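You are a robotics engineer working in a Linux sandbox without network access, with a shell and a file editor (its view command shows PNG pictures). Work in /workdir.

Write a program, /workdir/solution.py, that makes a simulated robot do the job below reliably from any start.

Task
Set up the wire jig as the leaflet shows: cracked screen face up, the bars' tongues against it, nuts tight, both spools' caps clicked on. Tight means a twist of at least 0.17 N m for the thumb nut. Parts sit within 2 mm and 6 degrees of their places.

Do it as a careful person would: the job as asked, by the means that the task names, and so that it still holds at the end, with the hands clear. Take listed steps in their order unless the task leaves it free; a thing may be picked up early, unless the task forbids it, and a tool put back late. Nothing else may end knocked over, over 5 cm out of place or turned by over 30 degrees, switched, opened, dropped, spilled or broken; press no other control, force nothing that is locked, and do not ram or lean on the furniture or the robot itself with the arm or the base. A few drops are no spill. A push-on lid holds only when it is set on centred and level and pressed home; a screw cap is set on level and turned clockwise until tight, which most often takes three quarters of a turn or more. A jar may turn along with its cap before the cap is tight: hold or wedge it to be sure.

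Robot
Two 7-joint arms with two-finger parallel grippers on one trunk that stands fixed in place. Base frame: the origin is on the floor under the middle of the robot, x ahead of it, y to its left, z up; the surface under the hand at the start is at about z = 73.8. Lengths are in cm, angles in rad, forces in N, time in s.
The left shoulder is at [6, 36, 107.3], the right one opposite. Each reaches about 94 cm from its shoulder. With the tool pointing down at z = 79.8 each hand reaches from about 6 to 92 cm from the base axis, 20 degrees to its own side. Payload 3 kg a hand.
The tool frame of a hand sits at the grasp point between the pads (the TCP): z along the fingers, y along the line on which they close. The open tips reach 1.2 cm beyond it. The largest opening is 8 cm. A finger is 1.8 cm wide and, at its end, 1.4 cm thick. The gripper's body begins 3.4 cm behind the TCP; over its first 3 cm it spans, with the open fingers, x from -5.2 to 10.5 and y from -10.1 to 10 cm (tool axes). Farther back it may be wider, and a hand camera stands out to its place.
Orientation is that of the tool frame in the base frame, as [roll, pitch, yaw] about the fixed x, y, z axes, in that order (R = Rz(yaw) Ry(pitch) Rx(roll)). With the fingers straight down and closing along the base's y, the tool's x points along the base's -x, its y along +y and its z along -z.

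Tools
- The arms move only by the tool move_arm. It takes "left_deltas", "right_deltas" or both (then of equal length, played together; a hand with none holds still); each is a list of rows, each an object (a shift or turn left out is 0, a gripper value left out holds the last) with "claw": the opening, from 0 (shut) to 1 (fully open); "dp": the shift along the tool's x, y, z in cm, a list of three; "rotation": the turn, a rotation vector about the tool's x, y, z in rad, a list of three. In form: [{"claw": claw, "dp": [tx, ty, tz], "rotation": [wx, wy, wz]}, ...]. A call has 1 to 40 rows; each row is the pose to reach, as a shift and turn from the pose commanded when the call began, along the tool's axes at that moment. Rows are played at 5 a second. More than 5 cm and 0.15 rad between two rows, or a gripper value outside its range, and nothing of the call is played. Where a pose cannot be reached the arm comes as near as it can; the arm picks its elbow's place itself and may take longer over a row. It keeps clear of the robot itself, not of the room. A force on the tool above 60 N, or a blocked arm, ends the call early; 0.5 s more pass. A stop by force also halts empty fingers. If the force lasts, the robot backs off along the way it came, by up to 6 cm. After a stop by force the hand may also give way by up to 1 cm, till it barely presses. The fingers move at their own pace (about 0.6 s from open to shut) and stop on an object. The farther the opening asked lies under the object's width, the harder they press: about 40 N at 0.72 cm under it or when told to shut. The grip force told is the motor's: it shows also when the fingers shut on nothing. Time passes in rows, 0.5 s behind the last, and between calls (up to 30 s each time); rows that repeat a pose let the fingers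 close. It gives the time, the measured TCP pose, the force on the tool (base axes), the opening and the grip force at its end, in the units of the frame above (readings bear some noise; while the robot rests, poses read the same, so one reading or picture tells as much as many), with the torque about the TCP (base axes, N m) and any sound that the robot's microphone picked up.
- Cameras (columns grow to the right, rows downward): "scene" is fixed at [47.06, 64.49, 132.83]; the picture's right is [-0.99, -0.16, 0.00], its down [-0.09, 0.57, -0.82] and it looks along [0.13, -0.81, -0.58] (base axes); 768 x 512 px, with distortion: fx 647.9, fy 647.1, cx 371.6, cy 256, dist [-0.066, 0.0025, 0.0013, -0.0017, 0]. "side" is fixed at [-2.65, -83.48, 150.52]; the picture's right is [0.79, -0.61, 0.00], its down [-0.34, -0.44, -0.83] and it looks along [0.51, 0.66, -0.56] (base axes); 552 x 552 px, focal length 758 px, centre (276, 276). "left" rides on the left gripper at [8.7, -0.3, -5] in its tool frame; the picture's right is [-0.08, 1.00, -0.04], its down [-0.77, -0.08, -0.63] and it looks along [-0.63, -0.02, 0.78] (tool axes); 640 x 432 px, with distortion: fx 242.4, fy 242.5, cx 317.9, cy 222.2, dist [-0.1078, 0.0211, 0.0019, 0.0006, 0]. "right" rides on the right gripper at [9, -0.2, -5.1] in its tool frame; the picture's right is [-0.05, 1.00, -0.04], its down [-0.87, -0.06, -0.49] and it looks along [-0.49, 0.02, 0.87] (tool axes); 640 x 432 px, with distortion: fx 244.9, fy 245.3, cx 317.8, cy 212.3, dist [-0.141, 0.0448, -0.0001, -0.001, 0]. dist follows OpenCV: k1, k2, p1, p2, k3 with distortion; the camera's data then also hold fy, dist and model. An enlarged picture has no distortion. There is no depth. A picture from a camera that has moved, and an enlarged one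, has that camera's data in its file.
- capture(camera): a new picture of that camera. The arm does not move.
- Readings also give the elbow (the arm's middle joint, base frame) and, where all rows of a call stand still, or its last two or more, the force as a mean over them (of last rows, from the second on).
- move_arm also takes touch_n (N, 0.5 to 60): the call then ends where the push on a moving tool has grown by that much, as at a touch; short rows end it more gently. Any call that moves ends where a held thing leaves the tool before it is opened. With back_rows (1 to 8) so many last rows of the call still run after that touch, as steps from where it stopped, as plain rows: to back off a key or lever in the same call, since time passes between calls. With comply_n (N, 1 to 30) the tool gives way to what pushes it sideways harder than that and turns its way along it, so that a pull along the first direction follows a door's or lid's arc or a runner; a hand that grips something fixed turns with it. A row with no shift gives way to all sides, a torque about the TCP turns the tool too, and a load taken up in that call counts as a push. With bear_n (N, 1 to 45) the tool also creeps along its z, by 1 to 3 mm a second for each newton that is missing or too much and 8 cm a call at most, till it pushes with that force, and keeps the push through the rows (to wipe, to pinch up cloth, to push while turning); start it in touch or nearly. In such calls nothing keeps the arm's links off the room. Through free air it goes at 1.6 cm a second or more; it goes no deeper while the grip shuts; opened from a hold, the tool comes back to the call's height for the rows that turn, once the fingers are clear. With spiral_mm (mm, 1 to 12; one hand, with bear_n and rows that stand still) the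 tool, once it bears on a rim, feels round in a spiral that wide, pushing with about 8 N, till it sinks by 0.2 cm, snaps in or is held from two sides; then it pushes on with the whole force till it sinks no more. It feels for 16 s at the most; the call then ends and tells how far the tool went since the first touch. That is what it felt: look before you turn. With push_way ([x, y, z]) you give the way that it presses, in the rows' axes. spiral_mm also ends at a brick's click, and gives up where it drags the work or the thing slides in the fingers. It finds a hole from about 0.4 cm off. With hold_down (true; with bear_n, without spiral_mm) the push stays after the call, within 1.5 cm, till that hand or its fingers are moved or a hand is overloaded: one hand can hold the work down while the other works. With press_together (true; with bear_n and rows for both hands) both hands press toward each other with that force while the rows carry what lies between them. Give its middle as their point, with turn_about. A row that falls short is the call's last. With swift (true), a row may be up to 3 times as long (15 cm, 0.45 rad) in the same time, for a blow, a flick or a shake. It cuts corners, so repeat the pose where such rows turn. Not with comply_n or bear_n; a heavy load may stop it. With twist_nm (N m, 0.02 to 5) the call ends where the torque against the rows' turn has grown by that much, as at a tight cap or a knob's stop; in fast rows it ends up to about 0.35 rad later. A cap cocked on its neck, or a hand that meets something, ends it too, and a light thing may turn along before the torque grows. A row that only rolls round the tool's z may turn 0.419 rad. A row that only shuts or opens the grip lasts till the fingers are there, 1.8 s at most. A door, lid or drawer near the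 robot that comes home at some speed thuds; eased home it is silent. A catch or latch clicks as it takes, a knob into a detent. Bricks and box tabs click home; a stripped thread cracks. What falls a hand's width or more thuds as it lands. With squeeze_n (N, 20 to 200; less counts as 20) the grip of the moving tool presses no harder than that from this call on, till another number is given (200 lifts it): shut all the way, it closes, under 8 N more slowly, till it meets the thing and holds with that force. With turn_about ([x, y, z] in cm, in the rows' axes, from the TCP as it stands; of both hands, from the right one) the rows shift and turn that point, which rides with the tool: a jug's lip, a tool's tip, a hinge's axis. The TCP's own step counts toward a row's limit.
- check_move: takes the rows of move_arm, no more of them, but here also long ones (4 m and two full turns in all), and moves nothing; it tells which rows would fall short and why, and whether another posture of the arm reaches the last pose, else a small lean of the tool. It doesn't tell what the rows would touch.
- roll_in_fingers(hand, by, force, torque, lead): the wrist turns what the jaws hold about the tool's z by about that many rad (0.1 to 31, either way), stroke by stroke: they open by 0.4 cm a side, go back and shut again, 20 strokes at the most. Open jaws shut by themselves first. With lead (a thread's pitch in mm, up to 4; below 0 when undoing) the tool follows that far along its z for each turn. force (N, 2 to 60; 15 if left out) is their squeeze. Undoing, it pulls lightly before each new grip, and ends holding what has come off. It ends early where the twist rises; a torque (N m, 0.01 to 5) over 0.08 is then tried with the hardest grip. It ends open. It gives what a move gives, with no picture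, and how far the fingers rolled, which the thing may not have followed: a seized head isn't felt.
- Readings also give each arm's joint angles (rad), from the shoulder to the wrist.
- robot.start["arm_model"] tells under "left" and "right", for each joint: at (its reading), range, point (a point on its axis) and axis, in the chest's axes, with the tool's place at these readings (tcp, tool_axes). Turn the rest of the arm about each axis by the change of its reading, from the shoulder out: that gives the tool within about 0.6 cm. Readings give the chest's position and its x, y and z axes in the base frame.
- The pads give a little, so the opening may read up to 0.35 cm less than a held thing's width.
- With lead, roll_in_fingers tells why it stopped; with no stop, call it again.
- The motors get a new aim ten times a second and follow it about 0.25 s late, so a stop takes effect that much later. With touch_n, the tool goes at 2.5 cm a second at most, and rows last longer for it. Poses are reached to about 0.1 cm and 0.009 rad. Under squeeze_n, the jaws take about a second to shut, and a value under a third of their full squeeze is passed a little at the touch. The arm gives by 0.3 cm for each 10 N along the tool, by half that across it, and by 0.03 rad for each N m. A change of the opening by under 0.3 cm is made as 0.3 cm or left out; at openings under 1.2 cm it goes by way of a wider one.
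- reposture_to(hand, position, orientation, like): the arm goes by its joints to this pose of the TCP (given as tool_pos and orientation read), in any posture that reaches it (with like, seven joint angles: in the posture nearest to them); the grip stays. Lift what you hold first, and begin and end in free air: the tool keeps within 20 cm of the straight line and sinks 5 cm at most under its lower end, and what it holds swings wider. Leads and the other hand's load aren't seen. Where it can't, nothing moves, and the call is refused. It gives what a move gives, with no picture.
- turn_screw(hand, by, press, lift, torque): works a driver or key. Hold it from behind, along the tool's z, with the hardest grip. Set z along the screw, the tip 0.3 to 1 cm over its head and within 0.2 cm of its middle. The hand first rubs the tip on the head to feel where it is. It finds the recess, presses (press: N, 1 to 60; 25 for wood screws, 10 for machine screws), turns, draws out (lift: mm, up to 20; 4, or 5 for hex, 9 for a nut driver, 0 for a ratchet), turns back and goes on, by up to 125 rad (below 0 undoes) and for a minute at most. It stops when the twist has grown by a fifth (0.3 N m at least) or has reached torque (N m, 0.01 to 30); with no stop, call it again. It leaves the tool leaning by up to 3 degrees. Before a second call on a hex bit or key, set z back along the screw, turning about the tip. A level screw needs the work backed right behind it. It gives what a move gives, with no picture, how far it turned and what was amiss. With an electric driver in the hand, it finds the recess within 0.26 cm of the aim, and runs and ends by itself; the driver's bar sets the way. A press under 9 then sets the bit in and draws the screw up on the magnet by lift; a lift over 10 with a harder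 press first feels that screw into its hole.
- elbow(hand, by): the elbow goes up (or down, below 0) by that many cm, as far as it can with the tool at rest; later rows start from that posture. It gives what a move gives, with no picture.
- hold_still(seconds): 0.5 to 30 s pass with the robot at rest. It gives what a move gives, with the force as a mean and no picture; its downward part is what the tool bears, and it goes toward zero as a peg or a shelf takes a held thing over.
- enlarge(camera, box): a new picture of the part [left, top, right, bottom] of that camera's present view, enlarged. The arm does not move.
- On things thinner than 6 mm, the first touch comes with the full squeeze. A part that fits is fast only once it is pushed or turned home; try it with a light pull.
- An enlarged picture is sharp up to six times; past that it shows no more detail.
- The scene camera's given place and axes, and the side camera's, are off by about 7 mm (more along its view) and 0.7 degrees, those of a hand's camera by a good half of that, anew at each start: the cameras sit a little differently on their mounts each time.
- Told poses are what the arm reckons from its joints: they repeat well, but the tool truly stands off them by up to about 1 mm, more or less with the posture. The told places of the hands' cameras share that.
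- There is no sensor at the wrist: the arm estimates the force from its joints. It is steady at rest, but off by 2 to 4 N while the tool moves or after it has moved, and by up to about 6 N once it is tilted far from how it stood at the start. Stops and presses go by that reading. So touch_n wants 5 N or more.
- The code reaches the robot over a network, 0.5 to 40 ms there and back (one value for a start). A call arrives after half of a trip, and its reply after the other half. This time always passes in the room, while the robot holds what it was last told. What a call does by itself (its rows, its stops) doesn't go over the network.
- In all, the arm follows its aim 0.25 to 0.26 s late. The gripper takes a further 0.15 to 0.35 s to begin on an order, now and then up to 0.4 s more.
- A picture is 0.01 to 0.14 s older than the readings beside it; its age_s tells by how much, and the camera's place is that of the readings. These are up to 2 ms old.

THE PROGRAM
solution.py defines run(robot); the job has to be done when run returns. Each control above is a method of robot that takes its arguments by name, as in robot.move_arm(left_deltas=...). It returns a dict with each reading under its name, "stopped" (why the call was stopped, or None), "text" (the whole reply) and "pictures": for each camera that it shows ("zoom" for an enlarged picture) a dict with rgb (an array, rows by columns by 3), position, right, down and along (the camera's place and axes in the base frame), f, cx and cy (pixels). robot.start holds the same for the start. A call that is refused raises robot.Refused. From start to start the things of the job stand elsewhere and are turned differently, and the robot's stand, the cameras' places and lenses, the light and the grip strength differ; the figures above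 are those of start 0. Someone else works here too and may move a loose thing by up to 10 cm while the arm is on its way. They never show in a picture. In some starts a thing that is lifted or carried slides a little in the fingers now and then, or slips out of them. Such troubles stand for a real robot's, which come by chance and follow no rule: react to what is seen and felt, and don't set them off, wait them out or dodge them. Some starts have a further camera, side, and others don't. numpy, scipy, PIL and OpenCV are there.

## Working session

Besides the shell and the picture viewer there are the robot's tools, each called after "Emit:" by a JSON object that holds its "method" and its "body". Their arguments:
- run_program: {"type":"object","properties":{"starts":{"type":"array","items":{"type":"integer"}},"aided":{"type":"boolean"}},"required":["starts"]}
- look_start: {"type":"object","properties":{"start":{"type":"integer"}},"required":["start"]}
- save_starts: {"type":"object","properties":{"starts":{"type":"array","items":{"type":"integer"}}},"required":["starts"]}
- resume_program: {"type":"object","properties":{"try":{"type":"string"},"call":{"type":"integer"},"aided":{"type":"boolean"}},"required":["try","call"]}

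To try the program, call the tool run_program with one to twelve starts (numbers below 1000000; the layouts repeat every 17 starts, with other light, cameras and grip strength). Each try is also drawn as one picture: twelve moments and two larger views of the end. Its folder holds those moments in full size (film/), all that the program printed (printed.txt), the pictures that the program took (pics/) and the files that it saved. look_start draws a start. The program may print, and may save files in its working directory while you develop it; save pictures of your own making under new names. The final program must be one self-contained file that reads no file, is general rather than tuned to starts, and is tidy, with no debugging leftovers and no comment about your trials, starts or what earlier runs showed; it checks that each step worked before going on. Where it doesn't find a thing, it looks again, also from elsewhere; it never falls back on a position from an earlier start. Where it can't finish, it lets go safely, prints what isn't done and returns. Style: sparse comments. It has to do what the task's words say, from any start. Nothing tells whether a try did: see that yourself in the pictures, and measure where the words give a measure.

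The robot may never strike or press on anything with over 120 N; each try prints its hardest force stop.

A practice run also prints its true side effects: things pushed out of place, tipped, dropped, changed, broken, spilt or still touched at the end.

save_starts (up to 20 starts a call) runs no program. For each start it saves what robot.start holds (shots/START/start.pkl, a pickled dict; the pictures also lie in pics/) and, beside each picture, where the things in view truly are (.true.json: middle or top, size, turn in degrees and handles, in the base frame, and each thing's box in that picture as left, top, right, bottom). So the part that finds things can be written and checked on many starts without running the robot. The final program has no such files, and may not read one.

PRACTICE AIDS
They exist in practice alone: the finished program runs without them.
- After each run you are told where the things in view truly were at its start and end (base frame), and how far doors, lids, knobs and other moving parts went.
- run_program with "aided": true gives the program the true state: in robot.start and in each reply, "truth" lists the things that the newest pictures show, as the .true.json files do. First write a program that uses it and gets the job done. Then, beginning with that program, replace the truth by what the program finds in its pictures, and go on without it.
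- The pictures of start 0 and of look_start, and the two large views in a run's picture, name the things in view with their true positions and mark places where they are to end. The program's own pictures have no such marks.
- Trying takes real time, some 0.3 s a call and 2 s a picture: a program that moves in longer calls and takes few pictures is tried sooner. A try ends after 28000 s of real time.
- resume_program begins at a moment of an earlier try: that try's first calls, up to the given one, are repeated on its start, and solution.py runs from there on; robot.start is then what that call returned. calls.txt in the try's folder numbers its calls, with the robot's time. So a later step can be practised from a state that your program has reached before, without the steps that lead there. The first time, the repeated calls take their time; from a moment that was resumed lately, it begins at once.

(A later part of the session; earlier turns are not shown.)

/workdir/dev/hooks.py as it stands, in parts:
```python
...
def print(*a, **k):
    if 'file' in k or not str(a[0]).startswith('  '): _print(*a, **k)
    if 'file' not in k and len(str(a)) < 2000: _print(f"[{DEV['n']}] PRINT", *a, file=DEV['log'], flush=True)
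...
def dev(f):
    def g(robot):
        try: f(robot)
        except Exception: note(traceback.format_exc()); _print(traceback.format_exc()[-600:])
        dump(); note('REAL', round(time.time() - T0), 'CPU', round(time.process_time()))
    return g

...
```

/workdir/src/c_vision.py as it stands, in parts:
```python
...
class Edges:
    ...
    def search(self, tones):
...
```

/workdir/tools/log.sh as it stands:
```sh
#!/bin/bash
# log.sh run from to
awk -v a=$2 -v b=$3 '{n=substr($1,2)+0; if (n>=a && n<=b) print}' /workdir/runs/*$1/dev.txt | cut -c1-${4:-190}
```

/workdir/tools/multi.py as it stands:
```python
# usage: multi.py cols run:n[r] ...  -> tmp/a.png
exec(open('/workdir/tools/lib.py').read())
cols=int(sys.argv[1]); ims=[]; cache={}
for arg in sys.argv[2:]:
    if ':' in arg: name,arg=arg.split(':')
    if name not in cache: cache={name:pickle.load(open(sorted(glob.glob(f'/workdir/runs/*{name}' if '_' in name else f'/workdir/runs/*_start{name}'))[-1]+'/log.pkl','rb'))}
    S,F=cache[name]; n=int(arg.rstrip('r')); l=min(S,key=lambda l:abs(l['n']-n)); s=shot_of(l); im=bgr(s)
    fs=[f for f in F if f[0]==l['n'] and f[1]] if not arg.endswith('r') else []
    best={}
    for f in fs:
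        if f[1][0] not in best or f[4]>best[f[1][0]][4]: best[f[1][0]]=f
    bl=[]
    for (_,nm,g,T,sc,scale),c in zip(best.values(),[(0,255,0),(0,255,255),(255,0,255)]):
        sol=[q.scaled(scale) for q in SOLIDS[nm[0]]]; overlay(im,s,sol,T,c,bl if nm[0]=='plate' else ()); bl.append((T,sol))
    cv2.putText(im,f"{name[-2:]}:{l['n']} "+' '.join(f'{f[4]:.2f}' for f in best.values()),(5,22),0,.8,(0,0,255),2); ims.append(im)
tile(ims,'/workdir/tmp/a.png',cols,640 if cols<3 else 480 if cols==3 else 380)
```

```bash
cd /workdir && grep "Trouble\|PLAN\|SURVEY\|sits.*screen" runs/029_start14/dev.txt | cut -c1-170; echo; grep "Trouble\|PLAN\|SURVEY\| part " runs/029_start16/dev.txt | cut -c1-190 | head -40
```

```text
[60] SURVEY 1.0057 13 bar[89.8, 19.6, 74.1]0.94 bar[72.1, 14.3, 74.1]0.92 bar[67.8, 21.7, 74.1]0.83 bar[75.7, 18.3, 74.1]0.69 cap[60.6, -23.0, 74.1]0.90 cap[59.7, -11.6, 
[65] PLAN screen 6.1 right pitch -16 slopes 0 0 w 5.7 at [63.929 -1.535 74.908] to [79.729 -1.412 75.902]
[81]    sits cracked screen 1.0 [-0.147  0.045  0.054] [ 0.   0.1 -0. ]
[84]    sits cracked screen 1.0 [-0.157  0.046  0.045] [0.1 0.2 0.2]
[84] PRINT Trouble: the screen does not sit right
[110] SURVEY 1.0057 16 bar[67.8, 21.7, 74.1]1.00 bar[72.0, 14.3, 74.1]0.98 bar[90.2, 19.6, 73.6]0.93 bar[75.7, 18.3, 74.1]0.73 cap[60.6, -23.0, 74.1]0.89 cap[59.7, -11.5,
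[113]    sits cracked screen 1.0 [-0.159  0.049  0.044] [0.1 0.2 0.2]
[116]    sits cracked screen 0.91 [-0.147  0.053  0.071] [-0.1  0.3 -0.1]
[119] PLAN screen 8.1 right pitch -16 slopes 0 0 w 5.7 at [79.801 -1.273 75.968] to [79.723 -1.428 75.914]
[135]    sits cracked screen 1.0 [-0.095  0.04   0.054] [-0.   0.1  0. ]
[151] PLAN bar 1.4 left pitch 0 slopes 0 0 w 1.3 at [67.779 21.66  74.133] to [77.968  7.886 75.531]
[171] PLAN bar 1.5 left pitch 0 slopes 0 0 w 1.3 at [72.021 14.251 74.101] to [73.437  7.688 75.524]
[191] PLAN bar 2.2 left pitch 0 slopes 0 0 w 1.3 at [75.746 18.281 74.112] to [61.726 10.244 74.142]
[203] PLAN bar 1.3 right pitch 0 slopes 0 0 w 1.3 at [61.786 10.342 74.15 ] to [ 78.717 -10.051  75.528]
[231] PLAN bar 13.7 left pitch 40 slopes 6 0 w 2.1 at [89.706 19.393 73.602] to [61.635  8.741 74.142]
[246] PLAN bar 1.3 right pitch 0 slopes 0 0 w 1.3 at [61.148  9.044 74.17 ] to [ 74.216 -10.228  75.589]
[266] PLAN nut 3.3 right pitch -24 slopes 0 0 w 2.4 at [ 78.231 -16.541  74.176] to [77.931  7.891 76.517]
[362] PLAN nut 1.4 right pitch -8 slopes 0 0 w 2.4 at [ 84.017 -20.818  74.185] to [73.491  7.71  76.436]
[554] PLAN nut 0.2 right pitch 0 slopes 0 0 w 2.4 at [ 76.761 -23.337  74.176] to [ 78.798 -10.045  76.502]
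[758] PLAN nut 2.4 right pitch -16 slopes 0 0 w 2.4 at [ 85.813 -16.69   74.197] to [ 74.311 -10.248  76.507]
[947] PLAN spool 4.4 right pitch -24 slopes 0 0 w 4.1 at [ 67.978 -24.756  74.184] to [82.301 -1.055 75.834]
[963] PRINT Trouble: the plate is no longer where it lay
[984] SURVEY 1.0057 3 cap[59.8, -11.6, 74.1]0.77 cap[60.7, -23.0, 74.1]0.69 spool[71.6, -17.0, 74.1]0.92
[990]    sits cracked screen 1.0 [0.014 0.034 0.05 ] [ 0.2 -0.   0.3]
[995] PLAN spool 1.2 right pitch 0 slopes 0 0 w 4.1 at [ 71.558 -17.022  74.193] to [70.185 -1.436 75.798]
[1016] PLAN cap 3.6 left pitch -24 slopes 0 0 w 1.6 at [ 59.789 -11.566  74.137] to [82.249 -1.082 77.143]
[1047] PLAN cap 0.3 right pitch 0 slopes 0 0 w 1.6 at [ 60.76  -22.979  74.203] to [70.215 -1.533 77.088]
[1073]    sits cracked screen 1.0 [0.009 0.041 0.025] [0.  0.1 0.3]

[60] SURVEY 0.9964 13 bar[73.0, 22.0, 74.7]0.99 bar[65.2, 22.1, 74.7]0.95 bar[63.7, 17.2, 74.7]0.92 bar[55.2, 15.8, 74.7]0.77 cap[44.8, -21.7, 74.7]0.83 cap[53.1, -7.3, 74.7]0.76 nut[73.6, -
[65]    part screen 1.00 [51.546  1.217 75.454] d [-0.019 -0.033  0.005] r [-0.1  0.2  0. ] slope 0 1.8
[65] PLAN screen 0.7 right pitch 0 slopes 0 0 w 5.6 at [51.546  1.217 75.454] to [66.571  1.214 76.459]
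[86]    part bar 0.98 [55.23  15.744 74.705] d [-0.012 -0.045 -0.003] r [-0.3  0.3 -0.3] slope 0 1.8
[86] PLAN bar 1.4 left pitch 0 slopes 0 0 w 1.3 at [55.23  15.744 74.705] to [69.115  9.985 76.086]
[106]    part bar 0.99 [65.262 22.047 74.69 ] d [ 0.04  -0.025 -0.017] r [-0.4 -0.  -0. ] slope 0 1.8
[106] PLAN bar 2.0 left pitch 0 slopes 0 0 w 1.3 at [65.262 22.047 74.69 ] to [64.691 10.175 76.106]
[126]    part bar 0.78 [64.332 17.23  74.994] d [0.676 0.031 0.278] r [-28.5  84.8  -0.8] slope 89 1.8
[129]    part bar 0.94 [73.041 21.959 74.688] d [ 0.027 -0.041 -0.021] r [0.1 0.2 0.2] slope 0 1.8
[129] PLAN bar 1.4 left pitch 0 slopes 0 0 w 1.3 at [73.041 21.959 74.688] to [68.515 -7.736 76.103]
[147] PLAN bar 52.7 left pitch 89 slopes 89 45 w 4.6 at [64.332 17.23  74.994] to [49.323 11.717 75.28 ]
[150] PRINT Trouble: the fingers met something on their way down
[174]    part bar 0.80 [64.188 18.524 74.866] d [-0.413  0.86  -0.274] r [ 84.7  48.2 128.7] slope 73 4
[174] SURVEY 0.9964 9 bar[64.2, 18.5, 74.9]0.80 cap[44.8, -21.7, 74.7]0.79 cap[53.1, -7.3, 74.7]0.79 nut[73.6, -28.2, 74.7]0.94 nut[73.8, -17.9, 74.7]0.92 nut[63.5, -17.9, 74.7]0.80 nut[62.7
[192] PRINT Trouble: no bar can be gripped
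[216]    part bar 0.75 [64.429 17.163 74.998] d [ 0.064 -1.103 -0.142] r [119.5  41.5 124.7] slope 91 4
[216] SURVEY 0.9964 9 bar[64.4, 17.2, 75.0]0.75 cap[53.1, -7.4, 74.7]0.77 cap[44.8, -21.7, 74.7]0.75 nut[73.6, -28.2, 74.7]0.92 nut[62.7, -21.8, 74.7]0.90 nut[63.5, -17.9, 74.7]0.88 nut[73.8
[234] PRINT Trouble: no bar can be gripped
[258]    part bar 0.80 [64.178 18.477 74.886] d [-0.374  0.494 -0.253] r [ 84.3  48.5 128.2] slope 73 4
[258] SURVEY 0.9964 9 bar[64.2, 18.5, 74.9]0.80 cap[44.8, -21.7, 74.7]0.88 cap[53.1, -7.3, 74.7]0.81 nut[63.5, -17.9, 74.7]1.00 nut[62.7, -21.8, 74.7]0.90 nut[73.6, -28.2, 74.7]0.85 nut[73.8
[276] PRINT Trouble: no bar can be gripped
[300]    part bar 0.76 [64.418 17.161 74.998] d [ 0.056 -1.077 -0.141] r [119.7  41.4 124.7] slope 91 4
[300] SURVEY 0.9964 9 bar[64.4, 17.2, 75.0]0.76 cap[44.8, -21.6, 74.7]0.82 cap[53.1, -7.3, 74.7]0.75 nut[73.6, -28.2, 74.7]0.88 nut[63.5, -17.9, 74.7]0.87 nut[73.8, -17.9, 74.7]0.86 nut[62.7
[318] PRINT Trouble: no bar can be gripped
[344]    part bar 0.73 [64.426 17.103 74.996] d [ 0.002 -2.019  0.28 ] r [122.1  39.5 125.5] slope 91 4
[344] SURVEY 0.9964 9 bar[64.4, 17.1, 75.0]0.73 cap[44.8, -21.7, 74.7]0.81 cap[53.1, -7.3, 74.7]0.78 nut[73.7, -17.9, 74.7]0.91 nut[73.6, -28.2, 74.7]0.90 nut[63.5, -17.9, 74.7]0.82 nut[62.7
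[362] PRINT Trouble: no bar can be gripped
[386]    part bar 0.80 [64.216 17.358 75.512] d [-0.506 -0.396  0.8  ] r [-31.5  83.9  -4.4] slope 90 4
[386] SURVEY 0.9964 9 bar[64.2, 17.4, 75.5]0.80 cap[44.8, -21.7, 74.7]0.76 cap[53.1, -7.3, 74.7]0.76 nut[73.6, -28.2, 74.7]0.95 nut[63.5, -17.9, 74.7]0.89 nut[73.8, -17.9, 74.7]0.88 nut[62.8
[407] PLAN bar 21.3 left pitch 66 slopes 90 22 w 4.6 at [64.216 17.358 75.512] to [49.404 11.857 75.178]
[417]    part bar 0.91 [49.464 11.985 74.693] d [ 0.06   0.128 -0.485] r [ 18.8 -10.6   1.1] slope 0 4
[420]    part bar 0.95 [49.5   11.965 74.661] d [ 0.036 -0.02  -0.032] r [0.  0.  0.1] slope 0 1.8
[420] PLAN bar 1.4 left pitch 0 slopes 0 0 w 1.3 at [49.5   11.965 74.661] to [64.001 -7.637 76.126]
[424] PRINT Trouble: the left arm did not get through (out of reach)
[454]    part bar 0.93 [49.255 11.88  74.703] d [-0.093  0.036 -0.01 ] r [ -0.7  -0.5 179.7] slope 0 4
[454] SURVEY 0.9964 9 bar[49.3, 11.9, 74.7]0.93 cap[44.8, -21.7, 74.7]0.85 cap[53.1, -7.3, 74.7]0.82 nut[63.5, -17.9, 74.7]1.00 nut[62.8, -21.8, 74.7]0.88 nut[73.8, -17.9, 74.7]0.84 nut[73.6
[477]    part bar 0.96 [49.33  11.814 74.652] d [ 0.075 -0.066 -0.051] r [ 0.  0. -0.] slope 0 1.8
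[477] PLAN bar 1.4 left pitch 0 slopes 0 0 w 1.3 at [49.33  11.814 74.652] to [64.001 -7.626 76.099]
[499]    part nut 0.95 [ 73.771 -17.945  74.736] d [-0.031 -0.014  0.024] r [-0.  -0.1 -2.9] slope 0 1.8
[499] PLAN nut 1.0 right pitch 0 slopes 0 0 w 2.3 at [ 73.771 -17.945  74.736] to [69.094 10.046 77.001]
```

```bash
cd /workdir && python tools/multi.py 3 029_start16:106 029_start16:126 029_start16:174 029_start16:216 029_start16:386 029_start16:417; tools/log.sh 029_start16 104 113 200;  tools/log.sh 029_start16 145 151 200; tools/log.sh 029_start16 419 425 200
```

```text
[104] travel/move L12 t 196.9 [65.23, 22.11, 79.93] F [0.0, 1.0, 0.7] T 0.12 g 4.3 0.1 J 0.4 0.6 -0.2 -0.1 
[106]    part bar 0.99 [65.262 22.047 74.69 ] d [ 0.04  -0.025 -0.017] r [-0.4 -0.  -0. ] slope 0 1.8
[106] PLAN bar 2.0 left pitch 0 slopes 0 0 w 1.3 at [65.262 22.047 74.69 ] to [64.691 10.175 76.106]
[107] straddle/move L1 t 203.6 [65.28, 21.99, 78.29] F [0.3, 1.5, -0.6] T 0.16 g 2.26 0.2 J 0.4 0.7 -0.2 -0.2 
[108] <genexpr>/feel L6 touch_n=8 t 205.3 [65.29, 22.01, 76.43] F [1.5, 0.7, 5.2] T 0.29 g 2.26 0.0 J 0.4 0.7 -0.2 -0.2 
[109] pick/set_gap L2 squeeze_n=40 t 206.8 [65.3, 22.06, 76.34] F [-0.2, -0.2, 3.7] T 0.27 g 1.27 38.9 J 0.4 0.7 -0.2 -0.2 
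[110] travel/move L13 t 210.1 [64.67, 10.08, 81.21] F [0.7, 0.4, -0.1] T 0.18 g 1.27 39.1 J 0.4 0.6 0.0 -1.2 
[112]    fit ['bar'] 0.91 [64.679 10.257 79.599] d [0.007 0.131 0.022] r [ 0.2 -0.  -0.1]
[112]    fit ['plate'] 0.82 [66.601  1.218 76.093] d [-0.015  0.012  0.003] r [-0. -0. -0.]
[113] insert/move L1 t 212.1 [64.66, 9.95, 80.61] F [0.1, 0.3, -0.7] T 0.25 g 1.27 38.6 J 0.4 0.7 0.1 -1.2 
[146]    fit ['plate'] 0.91 [66.593  1.237 76.088] d [-0.001 -0.008 -0.002] r [0. 0. 0.]
[146]    sits far right bar 0.79 [-0.003 -0.009  0.022] [ 0.1  0.3 -1.1]
[147] travel/move L12 t 272.0 [64.28, 17.91, 79.31] F [1.4, 1.0, -0.4] T 0.08 g 7.53 0.1 J -0.1 0.6 0.3 -2.4 
[147] PLAN bar 52.7 left pitch 89 slopes 89 45 w 4.6 at [64.332 17.23  74.994] to [49.323 11.717 75.28 ]
[148] straddle/move L1 t 273.2 [64.33, 17.95, 77.86] F [0.2, 0.5, -0.4] T 0.06 g 5.43 0.0 J -0.1 0.7 0.3 -2.4 
[149] <genexpr>/feel L6 touch_n=8 t 275.1 [64.43, 17.94, 76.4] F [-0.5, -0.5, 1.9] T 0.16 g 5.43 0.1 J -0.1 0.7 0.3 -2.4 stopped in row 6 (left hand): touch
[150] <genexpr>/feel L2 touch_n=8 t 276.1 [64.43, 17.95, 76.39] F [-0.1, -0.6, 1.0] T 0.1 g 5.43 0.0 J -0.1 0.7 0.3 -2.4 stopped in row 2 (left hand): touch
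[150] PRINT Trouble: the fingers met something on their way down
[420]    part bar 0.95 [49.5   11.965 74.661] d [ 0.036 -0.02  -0.032] r [0.  0.  0.1] slope 0 1.8
[420] PLAN bar 1.4 left pitch 0 slopes 0 0 w 1.3 at [49.5   11.965 74.661] to [64.001 -7.637 76.126]
[421] straddle/move L1 t 785.6 [49.47, 11.99, 78.25] F [1.6, 1.4, 0.2] T 0.03 g 2.23 0.0 J 2.3 -1.3 -1.9 0.9 
[422] <genexpr>/feel L5 touch_n=8 t 787.1 [49.53, 12.01, 76.28] F [0.2, 1.3, 0.8] T 0.35 g 2.23 0.0 J 2.3 -1.3 -1.9 0.9 
[423] pick/set_gap L2 squeeze_n=40 t 789.3 [49.54, 12.02, 76.29] F [-0.1, 1.7, 3.5] T 0.35 g 1.29 39.0 J 2.3 -1.3 -1.9 0.9 
[424] travel/move L11 t 792.1 [62.08, -4.96, 81.95] F [0.3, -1.0, -0.1] T -0.12 g 1.29 39.2 J 2.9 -1.7 -1.5 -0.2 
[424] PRINT Trouble: the left arm did not get through (out of reach)
```

View /workdir/tmp/a.png

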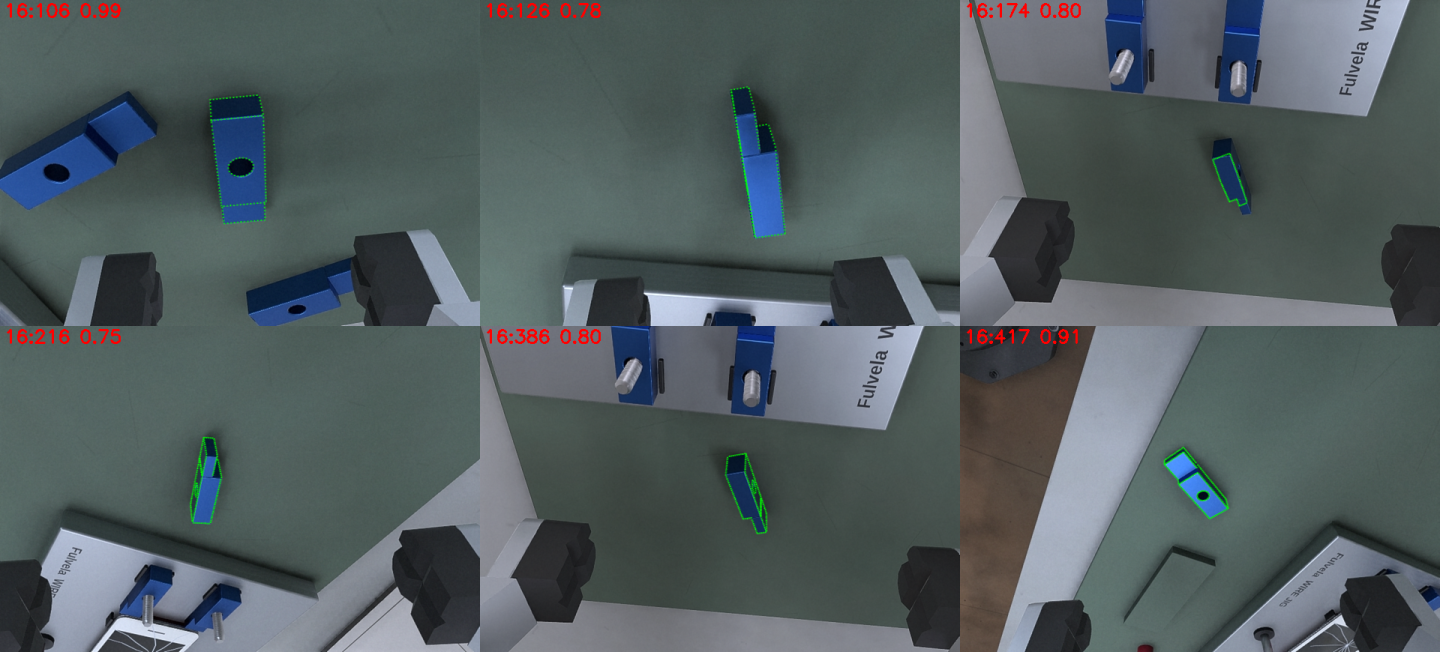

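```bash
cd /workdir && for d in runs/027* runs/029*; do echo $(basename $d) $(grep -m1 "PLAN screen" $d/dev.txt | cut -d' ' -f4-7) $(grep -m1 "sits.*screen" $d/dev.txt | cut -c28-); done; tools/log.sh 029_start14 66 82 190; tools/log.sh 029_start14 958 964 190
```

```text
027_start1 1.7 right pitch -8 0.99 [-0.09 0.04 0.045] [ 0.1 0.1 -0. ]
027_start10 0.7 right pitch 0 1.0 [-0.05 0.013 0.037] [-0.1 0.1 -0.3]
027_start11 0.8 left pitch 0 0.97 [ 0.053 -0.009 0.054] [-0.1 0.1 -0. ]
027_start12 1.5 right pitch 0 0.94 [0.031 0.026 0.054] [ 0. -0. 0.]
027_start13 1.9 right pitch -8 0.98 [-0.106 0.035 0.04 ] [-0. 0.1 0. ]
027_start14 6.0 right pitch -16 1.0 [-0.075 0.045 0.052] [-0. 0. -0.]
027_start15 0.8 left pitch 0 0.91 [ 0.053 -0.022 0.061] [-0. 0. -0.]
027_start16 0.7 right pitch 0 0.99 [-0.012 0.028 0.044] [-0.2 0.2 -0.2]
027_start4 3.5 right pitch 8 0.99 [-0.083 0.04 0.038] [-0. 0.1 -0. ]
027_start5 1.5 right pitch 0 n 1.0 [ 0.016 -0.021 0.048] [ 0. 0. -0.2]
027_start6 1.5 left pitch 0 0.94 [0.008 0.023 0.048] [ 0. -0.1 0. ]
027_start8 0.7 left pitch 0 0.97 [0.034 0.042 0.041] [-0. 0. -0.]
029_start14 6.1 right pitch -16 1.0 [-0.147 0.045 0.054] [ 0. 0.1 -0. ]
029_start16 0.7 right pitch 0 0.99 [0.011 0.027 0.046] [-0.1 0.1 0. ]
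029_start1700 1.0 right pitch 0 1.0 [-0.036 -0.049 0.048] [-0. 0.1 0. ]
029_start1701 1.7 right pitch -8 0.97 [-0.11 0.036 0.045] [-0. 0.1 -0. ]
029_start1702 1.9 left pitch 0 0.97 [-0.078 0.027 0.042] [ 0. 0.1 -0.2]
029_start1703 1.5 left pitch 0 0.92 [-0.023 0.026 0.074] [ 0. 0.2 -0.2]
029_start1707 1.4 left pitch 0 1.0 [-0.06 -0.046 0.043] [ 0. 0.2 -0. ]
029_start1709 2.8 right pitch -16 1.0 [-0.109 0.036 0.051] [-0.1 -0. 0. ]
029_start5 1.5 right pitch 0 n 0.28 [-0.175 0.251 -0.101] [-0. 0.6 -0. ]
029_start6 1.7 left pitch 0 0.95 [0.017 0.039 0.05 ] [ 0. -0.1 -0.1]
[66] straddle/move R1 t 141.2 [63.91, -4.9, 77.97] F [0.5, 0.4, 1.7] T -0.11 g 6.55 0.2 J 0.3 0.7 0.2 -1.4 
[67] <genexpr>/feel R5 touch_n=8 t 142.7 [63.89, -4.91, 75.96] F [0.7, 1.4, 1.5] T -0.08 g 6.55 0.1 J 0.3 0.8 0.2 -1.4 
[68] pick/set_gap R2 squeeze_n=20 t 144.2 [63.92, -4.93, 75.99] F [0.4, 0.5, 0.6] T -0.02 g 5.6 18.6 J 0.3 0.8 0.2 -1.4 
[69] travel/move R7 t 146.2 [79.71, -4.81, 78.27] F [0.0, -0.6, 0.6] T -0.1 g 5.6 19.1 J 0.3 1.2 0.1 -1.3 
[71]    fit ['screen'] 0.77 [79.755 -1.546 77.108] d [-0.01  -0.145 -0.016] r [ 0.1  0.1 -0.3]
[71]    fit ['screen'] 0.83 [79.757 -1.6   77.126] d [-0.011 -0.584 -0.11 ] r [ 0.   0.1 -0.2]
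[71]    fit ['screen'] 0.80 [79.757 -1.59  77.122] d [-0.01  -0.685  0.271] r [ 0.   0.1 -0.2]
[71]    fit ['screen'] 0.84 [79.757 -1.609 77.128] d [-0.008 -0.209  0.004] r [ 0.   0.1 -0.2]
[71]    fit ['screen'] 0.41 [79.741 -1.046 76.657] d [-0.024  0.243 -0.083] r [ 0.6  0.  -0.1]
[71]    fit ['screen'] 0.62 [79.753 -1.784 77.12 ] d [-0.009  0.001  0.108] r [ 0.4  0.1 -0.3]
[71]    fit ['screen'] 0.30 [79.758 -1.75  76.546] d [-0.004 -0.077 -0.082] r [3.  0.4 0.5]
[71]    fit ['plate'] 0.75 [79.728 -1.438 75.566] d [-0.001 -0.026  0.036] r [ 0.   0.  -0.1]
[72] insert/move R1 t 148.5 [79.63, -4.66, 77.57] F [2.0, -0.1, 0.6] T -0.07 g 5.6 18.9 J 0.3 1.2 0.1 -1.3 
[74]    fit ['screen'] 0.84 [79.691 -1.455 76.546] d [ 0.001 -0.006  0.001] r [-0. -0. -0.]
[74]    fit ['screen'] 0.85 [79.691 -1.446 76.544] d [-0.002 -0.38  -0.113] r [-0. -0. -0.]
[74]    fit ['screen'] 0.86 [79.691 -1.437 76.541] d [-0.002 -0.483  0.268] r [-0. -0. -0.]
[74]    fit ['screen'] 0.84 [79.691 -1.455 76.546] d [ 0.001 -0.006  0.001] r [-0. -0. -0.]
[74]    fit ['screen'] 0.47 [79.691 -1.796 76.537] d [ 0.001 -0.458  0.376] r [ 0.6  0.1 -0. ]
[74]    fit ['screen'] 0.51 [79.69  -1.989 76.532] d [ 0.003 -0.155  0.098] r [-0.3  0.2 -0. ]
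[74]    fit ['screen'] 0.38 [79.674 -1.711 76.062] d [-0.013  0.011  0.012] r [ 0.2 -0.  -0. ]
[74]    fit ['plate'] 0.67 [79.71  -1.428 75.569] d [-0.018  0.011  0.039] r [-0.  0. -0.]
[74]    fit ['plate'] 0.38 [79.534 -1.356 75.552] d [0.106 0.082 0.022] r [-0.  -0.1 -1.1]
[74]    fit ['plate'] 0.36 [79.875 -1.346 75.543] d [-0.153  0.092  0.013] r [-0.   0.1  1. ]
[74]    fit ['plate'] 0.25 [79.718 -1.702 75.598] d [-0.009  0.036  0.068] r [ 0.   0.  -0.1]
[74]    fit ['plate'] 0.26 [79.516 -1.812 75.473] d [ 0.088 -0.074 -0.057] r [-0.  -0.  -0.2]
[74]    fit ['plate'] 0.26 [79.927 -1.72  75.454] d [-0.101  0.019 -0.076] r [-0.   0.   0.4]
[74]    fit ['plate'] 0.60 [79.742 -1.349 75.548] d [ 0.014 -0.211  0.018] r [-0.   0.   0.2]
[74]    fit ['plate'] 0.41 [79.567 -1.267 75.508] d [ 0.139 -0.129 -0.022] r [ 0.  -0.1 -1. ]
[74]    fit ['plate'] 0.45 [79.854 -1.222 75.487] d [-0.174 -0.084 -0.043] r [0.1 0.  0.7]
[74]    fit ['plate'] 0.49 [79.731 -1.265 75.511] d [-0.108  0.177 -0.019] r [ 0.  -0.1  1. ]
[74]    fit ['plate'] 0.27 [79.792 -1.375 75.56 ] d [-0.158  0.074  0.03 ] r [ 0. -0.  1.]
[74]    fit ['plate'] 0.26 [80.205 -1.417 75.591] d [0.091 0.051 0.061] r [ 0.  -0.  -0.6]
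[74]    fit ['plate'] 0.18 [80.142 -1.45  75.594] d [-0.137  0.045  0.064] r [ 0. -0.  1.]
[75] insert/move R1 t 153.0 [79.74, -4.59, 77.39] F [1.3, -0.6, 0.4] T -0.06 g 5.6 18.5 J 0.3 1.2 0.1 -1.3 
[76] insert/feel R4 touch_n=8 t 154.3 [79.72, -4.55, 77.05] F [0.8, -0.1, 4.1] T -0.12 g 5.6 19.3 J 0.3 1.2 0.1 -1.3 
[77] insert/bed_in R6 t 156.1 [79.71, -4.59, 77.05] F [0.5, 0.3, 2.7] T -0.13 g 5.6 19.1 J 0.3 1.2 0.1 -1.3 
[78] let_go/set_gap R2 t 157.4 [79.71, -4.57, 76.86] F [1.2, -0.1, 0.8] T -0.07 g 6.5 0.1 J 0.3 1.2 0.1 -1.3 
[79] rise/move R1 t 158.1 [79.59, -4.61, 80.26] F [2.1, -0.2, -0.3] T 0.04 g 6.5 0.0 J 0.3 1.2 0.1 -1.3 
[81]    fit ['plate'] 0.79 [79.747 -1.431 75.556] d [ 0.036 -0.003  0.026] r [-0.  0.  0.]
[81]    sits cracked screen 1.0 [-0.147  0.045  0.054] [ 0.   0.1 -0. ]
[82] travel/move R14 t 163.5 [80.0, -1.4, 79.93] F [0.3, 0.7, 0.9] T -0.04 g 7.6 0.0 J 0.6 1.1 -0.3 0.1 
[958] insert/feel R4 touch_n=6 t 1598.7 [81.93, -1.18, 78.89] F [1.2, -0.5, 2.0] T 0.11 g 3.97 31.9 J 0.5 1.2 -0.2 0.1 
[959] insert/feel R11 touch_n=8 t 1601.5 [81.94, -1.18, 77.23] F [-2.8, -1.2, 5.7] T 0.04 g 3.97 32.3 J 0.5 1.2 -0.2 0.1 
[960] let_go/set_gap R2 t 1603.0 [81.93, -1.17, 77.23] F [0.3, 0.0, 1.2] T 0.06 g 4.88 0.1 J 0.5 1.2 -0.2 0.1 
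[961] rise/move R1 t 1603.9 [81.96, -1.21, 80.43] F [0.1, -1.8, 0.3] T 0.02 g 4.88 0.1 J 0.5 1.1 -0.2 0.1 
[963]    fit ['plate'] 0.38 [76.157 -1.255 75.555] d [-0.037 -0.016  0.026] r [ 0.  -0.   0.1]
[963]    fit ['plate'] 0.44 [76.131 -1.26  75.565] d [ 0.238 -0.02   0.035] r [-0. -0.  0.]
[963]    fit ['plate'] 0.37 [76.182 -1.249 75.545] d [-0.311 -0.009  0.015] r [0.  0.  0.1]
[963]    fit ['plate'] 0.38 [76.153 -1.26  75.557] d [-0.04   0.28   0.027] r [ 0.  -0.   0.1]
[963]    fit ['plate'] 0.41 [76.127 -1.265 75.567] d [0.233 0.275 0.037] r [ 0. -0.  0.]
[963]    fit ['plate'] 0.38 [76.174 -1.256 75.548] d [-0.319  0.284  0.018] r [0.  0.  0.1]
[963]    fit ['plate'] 0.38 [76.16  -1.251 75.553] d [-0.034 -0.311  0.023] r [0. 0. 0.]
[963]    fit ['plate'] 0.38 [76.137 -1.255 75.563] d [ 0.244 -0.315  0.033] r [-0. -0. -0.]
[963]    fit ['plate'] 0.38 [76.186 -1.247 75.543] d [-0.307 -0.307  0.013] r [0.  0.  0.1]
[963]    fit ['plate'] 0.42 [76.142 -1.242 75.562] d [-0.054 -0.204  0.032] r [-0.  -0.   1.9]
[963]    fit ['plate'] 0.32 [76.337 -0.785 75.569] d [0.131 0.052 0.039] r [ 0.  -0.   0.1]
[963]    fit ['plate'] 0.29 [76.436 -0.525 75.557] d [0.204 0.01  0.027] r [ 0.  -0.   0.9]
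[963]    fit ['plate'] 0.23 [76.216 -0.136 75.592] d [-0.059  0.099  0.062] r [ 0.  -0.  -0.6]
[963] PRINT Trouble: the plate is no longer where it lay
```

```bash
cd /workdir && tools/log.sh 029_start14 416 447 130
```

```text
[416] tighten/spin L13 twist_nm=0.28 t 821.7 [73.42, 7.67, 78.18] F [-1.1, -1.2, 2.6] T -0.02 g 2.2 31.9 J 0.3 1.0 0.1 -3.3 
[417] tighten/set_gap L2 t 822.8 [73.42, 7.68, 77.95] F [0.6, -0.4, -0.1] T -0.01 g 2.91 0.1 J 0.3 1.0 0.1 -3.3 
[418] grip_at/spin L13 t 825.9 [73.44, 7.73, 78.29] F [-0.6, -0.2, 0.5] T 0.1 g 2.91 0.0 J 0.9 1.1 -0.7 1.0 
[419] grip_at/set_gap L2 squeeze_n=50 t 827.2 [73.4, 7.7, 78.25] F [0.7, -1.2, 0.6] T 0.0 g 2.2 31.7 J 0.9 1.1 -0.7 1.0 
[420] tighten/spin L13 twist_nm=0.28 t 830.3 [73.45, 7.66, 78.17] F [-1.2, -2.2, 2.7] T 0.05 g 2.2 32.0 J 0.3 1.0 0.1 -3.3 
[421] tighten/set_gap L2 t 831.6 [73.44, 7.7, 77.91] F [-0.2, -0.9, 0.0] T 0.0 g 2.91 0.1 J 0.3 1.0 0.1 -3.3 
[422] grip_at/spin L13 t 834.8 [73.42, 7.66, 78.27] F [0.5, 0.0, 0.9] T -0.06 g 2.91 0.2 J 0.9 1.1 -0.7 1.0 
[423] grip_at/set_gap L2 squeeze_n=50 t 836.1 [73.42, 7.67, 78.25] F [-0.3, 0.4, 2.1] T 0.16 g 2.2 32.0 J 0.9 1.1 -0.7 1.0 
[424] tighten/spin L13 twist_nm=0.28 t 837.4 [73.38, 7.68, 78.14] F [-0.9, -0.4, -0.9] T 0.15 g 2.24 32.3 J 0.8 1.1 -0.6 0.5 stopp
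[425] tighten/set_gap L2 t 838.7 [73.43, 7.68, 78.18] F [-0.5, -0.5, -0.6] T 0.0 g 2.94 0.1 J 0.8 1.1 -0.6 0.5 
[426] grip_at/spin L2 t 839.6 [73.52, 7.66, 78.32] F [-0.6, -1.1, -0.6] T 0.07 g 2.94 0.0 J 0.8 1.1 -0.6 0.5 
[427] grip_at/set_gap L2 squeeze_n=50 t 840.9 [73.51, 7.71, 78.32] F [-2.1, 1.0, -0.5] T 0.2 g 2.24 32.0 J 0.8 1.1 -0.6 0.5 
[428] twist_held/spin L3 t 842.0 [73.54, 7.71, 78.28] F [-2.5, 3.0, 7.0] T 0.24 g 2.3 32.1 J 0.8 1.1 -0.6 0.4 
[429] twist_held/spin L3 t 843.4 [73.52, 7.73, 78.25] F [-1.2, 0.7, 4.8] T 0.24 g 2.34 31.6 J 0.8 1.1 -0.6 0.3 
[430] twist_held/spin L3 t 844.5 [73.49, 7.71, 78.23] F [-0.9, 0.1, 5.4] T 0.2 g 2.36 32.1 J 0.8 1.1 -0.6 0.2 
[431] twist_held/spin L3 t 845.6 [73.53, 7.71, 78.21] F [2.7, -0.3, 2.4] T 0.05 g 2.34 32.2 J 0.8 1.1 -0.5 0.1 
[432] twist_held/spin L3 t 846.7 [73.52, 7.7, 78.2] F [-0.1, -0.4, 3.1] T 0.04 g 2.28 32.0 J 0.8 1.0 -0.5 -0.0 
[433] twist_held/spin L3 t 847.8 [73.53, 7.67, 78.18] F [0.3, 0.8, 3.7] T -0.2 g 2.2 32.2 J 0.8 1.0 -0.5 -0.1 
[434] twist_held/set_gap L2 t 849.8 [73.52, 7.67, 78.18] F [0.9, -1.6, -0.3] T -0.06 g 2.91 0.1 J 0.8 1.0 -0.5 -0.1 
[435] grip_at/spin L5 t 851.3 [73.51, 7.72, 78.35] F [0.4, -1.7, -0.1] T 0.01 g 2.91 0.1 J 0.9 1.1 -0.7 1.4 
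[436] grip_at/set_gap L2 squeeze_n=50 t 852.6 [73.45, 7.71, 78.33] F [0.2, 1.2, 0.7] T -0.12 g 2.2 32.0 J 0.9 1.1 -0.7 1.4 
[437] tighten/spin L13 twist_nm=0.28 t 853.7 [73.4, 7.57, 78.25] F [0.7, -0.7, 0.1] T 0.25 g 2.22 32.0 J 0.9 1.1 -0.7 1.3 stopped 
[438] tighten/set_gap L2 t 855.0 [73.4, 7.67, 78.25] F [0.8, -1.4, 0.0] T 0.02 g 2.93 0.0 J 0.9 1.1 -0.7 1.3 
[439] grip_at/spin L2 t 855.9 [73.49, 7.79, 78.3] F [0.9, -0.6, -0.6] T -0.02 g 2.93 0.1 J 0.9 1.1 -0.7 1.3 
[440] grip_at/set_gap L2 squeeze_n=50 t 857.2 [73.49, 7.77, 78.3] F [1.7, -0.6, -0.7] T 0.13 g 2.22 31.5 J 0.9 1.1 -0.7 1.3 
[441] twist_held/spin L3 t 858.4 [73.51, 7.79, 78.27] F [-2.1, -1.1, 5.3] T 0.25 g 2.28 32.0 J 0.9 1.1 -0.7 1.2 
[442] twist_held/spin L3 t 859.5 [73.52, 7.81, 78.25] F [0.5, -1.1, 2.6] T 0.15 g 2.34 32.2 J 0.9 1.1 -0.7 1.1 
[443] twist_held/spin L3 t 860.6 [73.53, 7.8, 78.22] F [-1.6, -1.1, 4.6] T 0.17 g 2.36 32.4 J 0.9 1.1 -0.6 1.0 
[444] twist_held/spin L3 t 861.7 [73.54, 7.77, 78.17] F [0.3, -0.9, 4.9] T 0.09 g 2.34 32.1 J 0.8 1.1 -0.6 0.9 
[445] twist_held/spin L3 t 862.8 [73.53, 7.75, 78.15] F [2.0, -0.9, 3.9] T -0.08 g 2.3 32.0 J 0.8 1.1 -0.6 0.8 
[446] twist_held/spin L3 t 864.0 [73.51, 7.73, 78.13] F [-1.1, -0.3, 3.2] T -0.16 g 2.24 32.3 J 0.8 1.1 -0.6 0.7 
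[447] twist_held/set_gap L2 t 865.3 [73.53, 7.71, 78.02] F [0.3, -0.3, 0.1] T -0.02 g 2.94 0.0 J 0.8 1.1 -0.6 0.7 
```

```bash
cd /workdir && cat tmp/t1.py; cat tmp/t6.py; python - <<'E'
import re,glob
lo=[];hi=[]
for d in sorted(glob.glob('/workdir/runs/029*')):
    seq=[];T=[]
    for l in open(d+'/dev.txt'):
        m=re.search(r' T (\S+) g (\S+) (\S+)',l)
        if 'tighten/spin' in l: seq.append('S' if 'stopped' in l else '.')
        elif 'twist_held/spin' in l: T.append(float(m[1]))
        elif 'twist_held/set_gap' in l: seq.append(round(max(T)-float(m[1]),2)); T=[]
        elif 'sits' in l: seq.append('|')
    for i,v in enumerate(seq):
        if isinstance(v,float):
            rest=seq[i:]; rest=rest[:rest.index('|')]
            (lo if '.' in rest else hi).append(v)
print(sorted(lo)); print(sorted(hi)[:40],len(hi))
E
```

```text
exec(open('tools/lib.py').read())
ims=[]
cases=[('024_start0',n,k,p) for ns,k,p in (((69,72,75),BAR,(50,-9.8)),((109,112,115),CAP,(49.3,-14.4))) for n in ns]+[('022_start4',97,SCREEN,None),('022_start4',125,SCREEN,None),('022_start11',405,NUT,None),('022_start11',437,NUT,None),('022_start15',336,NUT,(77,-2)),('022_start15',364,NUT,(77,-2))]
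for run,n,kind,p in cases:
    j=load_job(run,n-1); b=j.bench; s=shot_of(j.shots[n]); L=b.loose_ones(kind,0)
    part=min(L,key=lambda q:norm(q.middle[:2]-(p or s.tool[:2,3])))
    if p: part.pose=flat([p[0]+1,p[1]-1,b.mat[2,3]],1.0)
    t=time.time(); q=b.examine(s,part,3); im=bgr(s); overlay(im,s,b.solids[kind.name],q.pose)
    print(run,n,kind.name,round(q.score,2),q.middle.round(2),'slope',round(slope_of(q.pose)/DEG),'z',q.pose[:3,2].round(2),round(time.time()-t,1),'s')
    cv2.putText(im,f'{n} {q.score:.2f}',(5,22),0,.8,(0,0,255),2); ims.append(im)
tile(ims,'tmp/a.png',4,380)
exec(open('tools/lib.py').read())
def show(p):
    if p.cost==np.inf: return 'none'
    return f"{p.cost:.1f} {p.arm.hand} w{p.grip.width:.1f} pitch {np.arctan2(p.grip.pose[2,0],-p.grip.pose[2,2])/DEG:.0f} lean {180-slope_of(p.part.pose@p.grip.pose)/DEG:.0f}->{180-slope_of(p.target@p.grip.pose)/DEG:.0f} slope {slope_of(p.target)/DEG:.0f} slack {p.arm.slack(p.part.pose@p.grip.pose):.1f}"
def both(j,part,seat,tag):
    t=time.time(); a=j.planner.to_seat(part,seat); t1=time.time(); b=j.planner.by_way_of_mat(part,seat)
    print(tag,'| direct',show(a),f'{t1-t:.1f}s','| detour',show(b),f'{time.time()-t1:.1f}s')
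j=load_job('022_start14',181); b=j.bench
both(j,b.loose_ones(BAR)[0],b.to_do()[0],'far bar')
j=load_job('020_start0',54); b=j.bench
for kind,i in ((SCREEN,0),(BAR,1),(NUT,5),(SPOOL,9),(CAP,11)):
    part=b.loose_ones(kind)[0]; T=part.pose
    for ang in ((0,0),(90,0),(180,0),(0,90))[:1 if kind is SCREEN else 4 if kind is BAR else 2 if kind is SPOOL else 3]:
        R=T[:3,:3]@rot([ang[0]*DEG,-ang[1]*DEG,0]); part.pose=pose([*T[:2,3],T[2,3]-(b.hull(kind)@R[2]).min()],R)
        both(j,part,b.seats[i],f'{kind.name} {ang}')
    part.pose=T
for run,n in (('020_start0',441),('020_start1',267),('022_start6',155),('022_start6',277),('022_start12',249)):
    j=load_job(run,n-1); s=shot_of(j.shots[n]); p=j.bench.measure_held(s,j.held); d=inv(s.tool)@p.pose
    print(run,n,round(p.score,2),(d-j.held.pose)[:3,3],rotvec(d@inv(j.held.pose))/DEG)
[-0.01, 0.01, 0.01, 0.01, 0.01, 0.02, 0.03, 0.06, 0.09, 0.11, 0.12, 0.16, 0.21, 0.24, 0.24]
[0.04, 0.08, 0.15, 0.17, 0.18, 0.19, 0.2, 0.2, 0.21, 0.22, 0.22, 0.23, 0.23, 0.24, 0.25, 0.25, 0.25, 0.25, 0.25, 0.25, 0.25, 0.26, 0.26, 0.26, 0.26, 0.26, 0.26, 0.27, 0.27, 0.27, 0.27, 0.27, 0.27, 0.28, 0.28, 0.28, 0.28, 0.28, 0.29, 0.29] 119
```

```bash
cd /workdir && python - <<'E'
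import re,glob
for d in sorted(glob.glob('/workdir/runs/029*')):
    seq=[];T=[]
    for l in open(d+'/dev.txt'):
        m=re.search(r' T (\S+) g (\S+) (\S+)',l)
        if 'tighten/spin' in l: seq.append('S' if 'stopped' in l else '.')
        elif 'grip_at/set_gap' in l: T=[float(m[1])]
        elif 'twist_held/spin' in l: T.append(float(m[1]))
        elif 'twist_held/set_gap' in l: seq.append(T+[float(m[1])])
        elif 'sits' in l: seq.append('|')
    for i,v in enumerate(seq):
        if isinstance(v,list):
            rest=seq[i:]; rest=rest[:rest.index('|')]
            if '.' in rest: print(d[18:],v)
E
```

```text
start14 [0.05, 0.03, -0.01, 0.1, -0.01, -0.07, -0.04, -0.06]
start16 [0.09, -0.01, -0.08, 0.03, 0.08, 0.12, 0.06, 0.03]
start1700 [0.07, 0.18, 0.03, 0.22, 0.13, 0.2, -0.01, -0.02]
start1700 [0.28, -0.03, 0.11, 0.1, 0.22, 0.24, 0.12, 0.13]
start1700 [0.08, 0.03, 0.13, 0.1, 0.13, 0.19, 0.35, 0.34]
start1700 [0.22, 0.1, 0.02, 0.15, 0.24, -0.02, 0.04, 0.03]
start1700 [0.21, 0.19, 0.26, 0.04, 0.16, 0.22, 0.26, 0.27]
start1700 [0.05, 0.22, 0.23, 0.18, 0.08, 0.16, 0.17, 0.17]
start1703 [0.03, -0.04, 0.06, -0.04, -0.08, -0.14, 0.09, 0.08]
start1707 [-0.01, 0.26, 0.01, 0.21, 0.04, 0.05, 0.24, 0.23]
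start1709 [-0.03, -0.08, 0.07, -0.1, -0.02, -0.07, -0.16, -0.17]
start5 [0.02, 0.07, 0.09, 0.08, -0.03, -0.02, 0.1, 0.09]
start6 [0.09, 0.25, -0.01, 0.15, 0.08, 0.12, 0.01, 0.13]
start6 [-0.04, -0.02, 0.14, 0.0, -0.05, -0.06, 0.14, 0.12]
start6 [0.13, -0.14, -0.13, 0.0, 0.01, -0.01, 0.09, 0.08]
```

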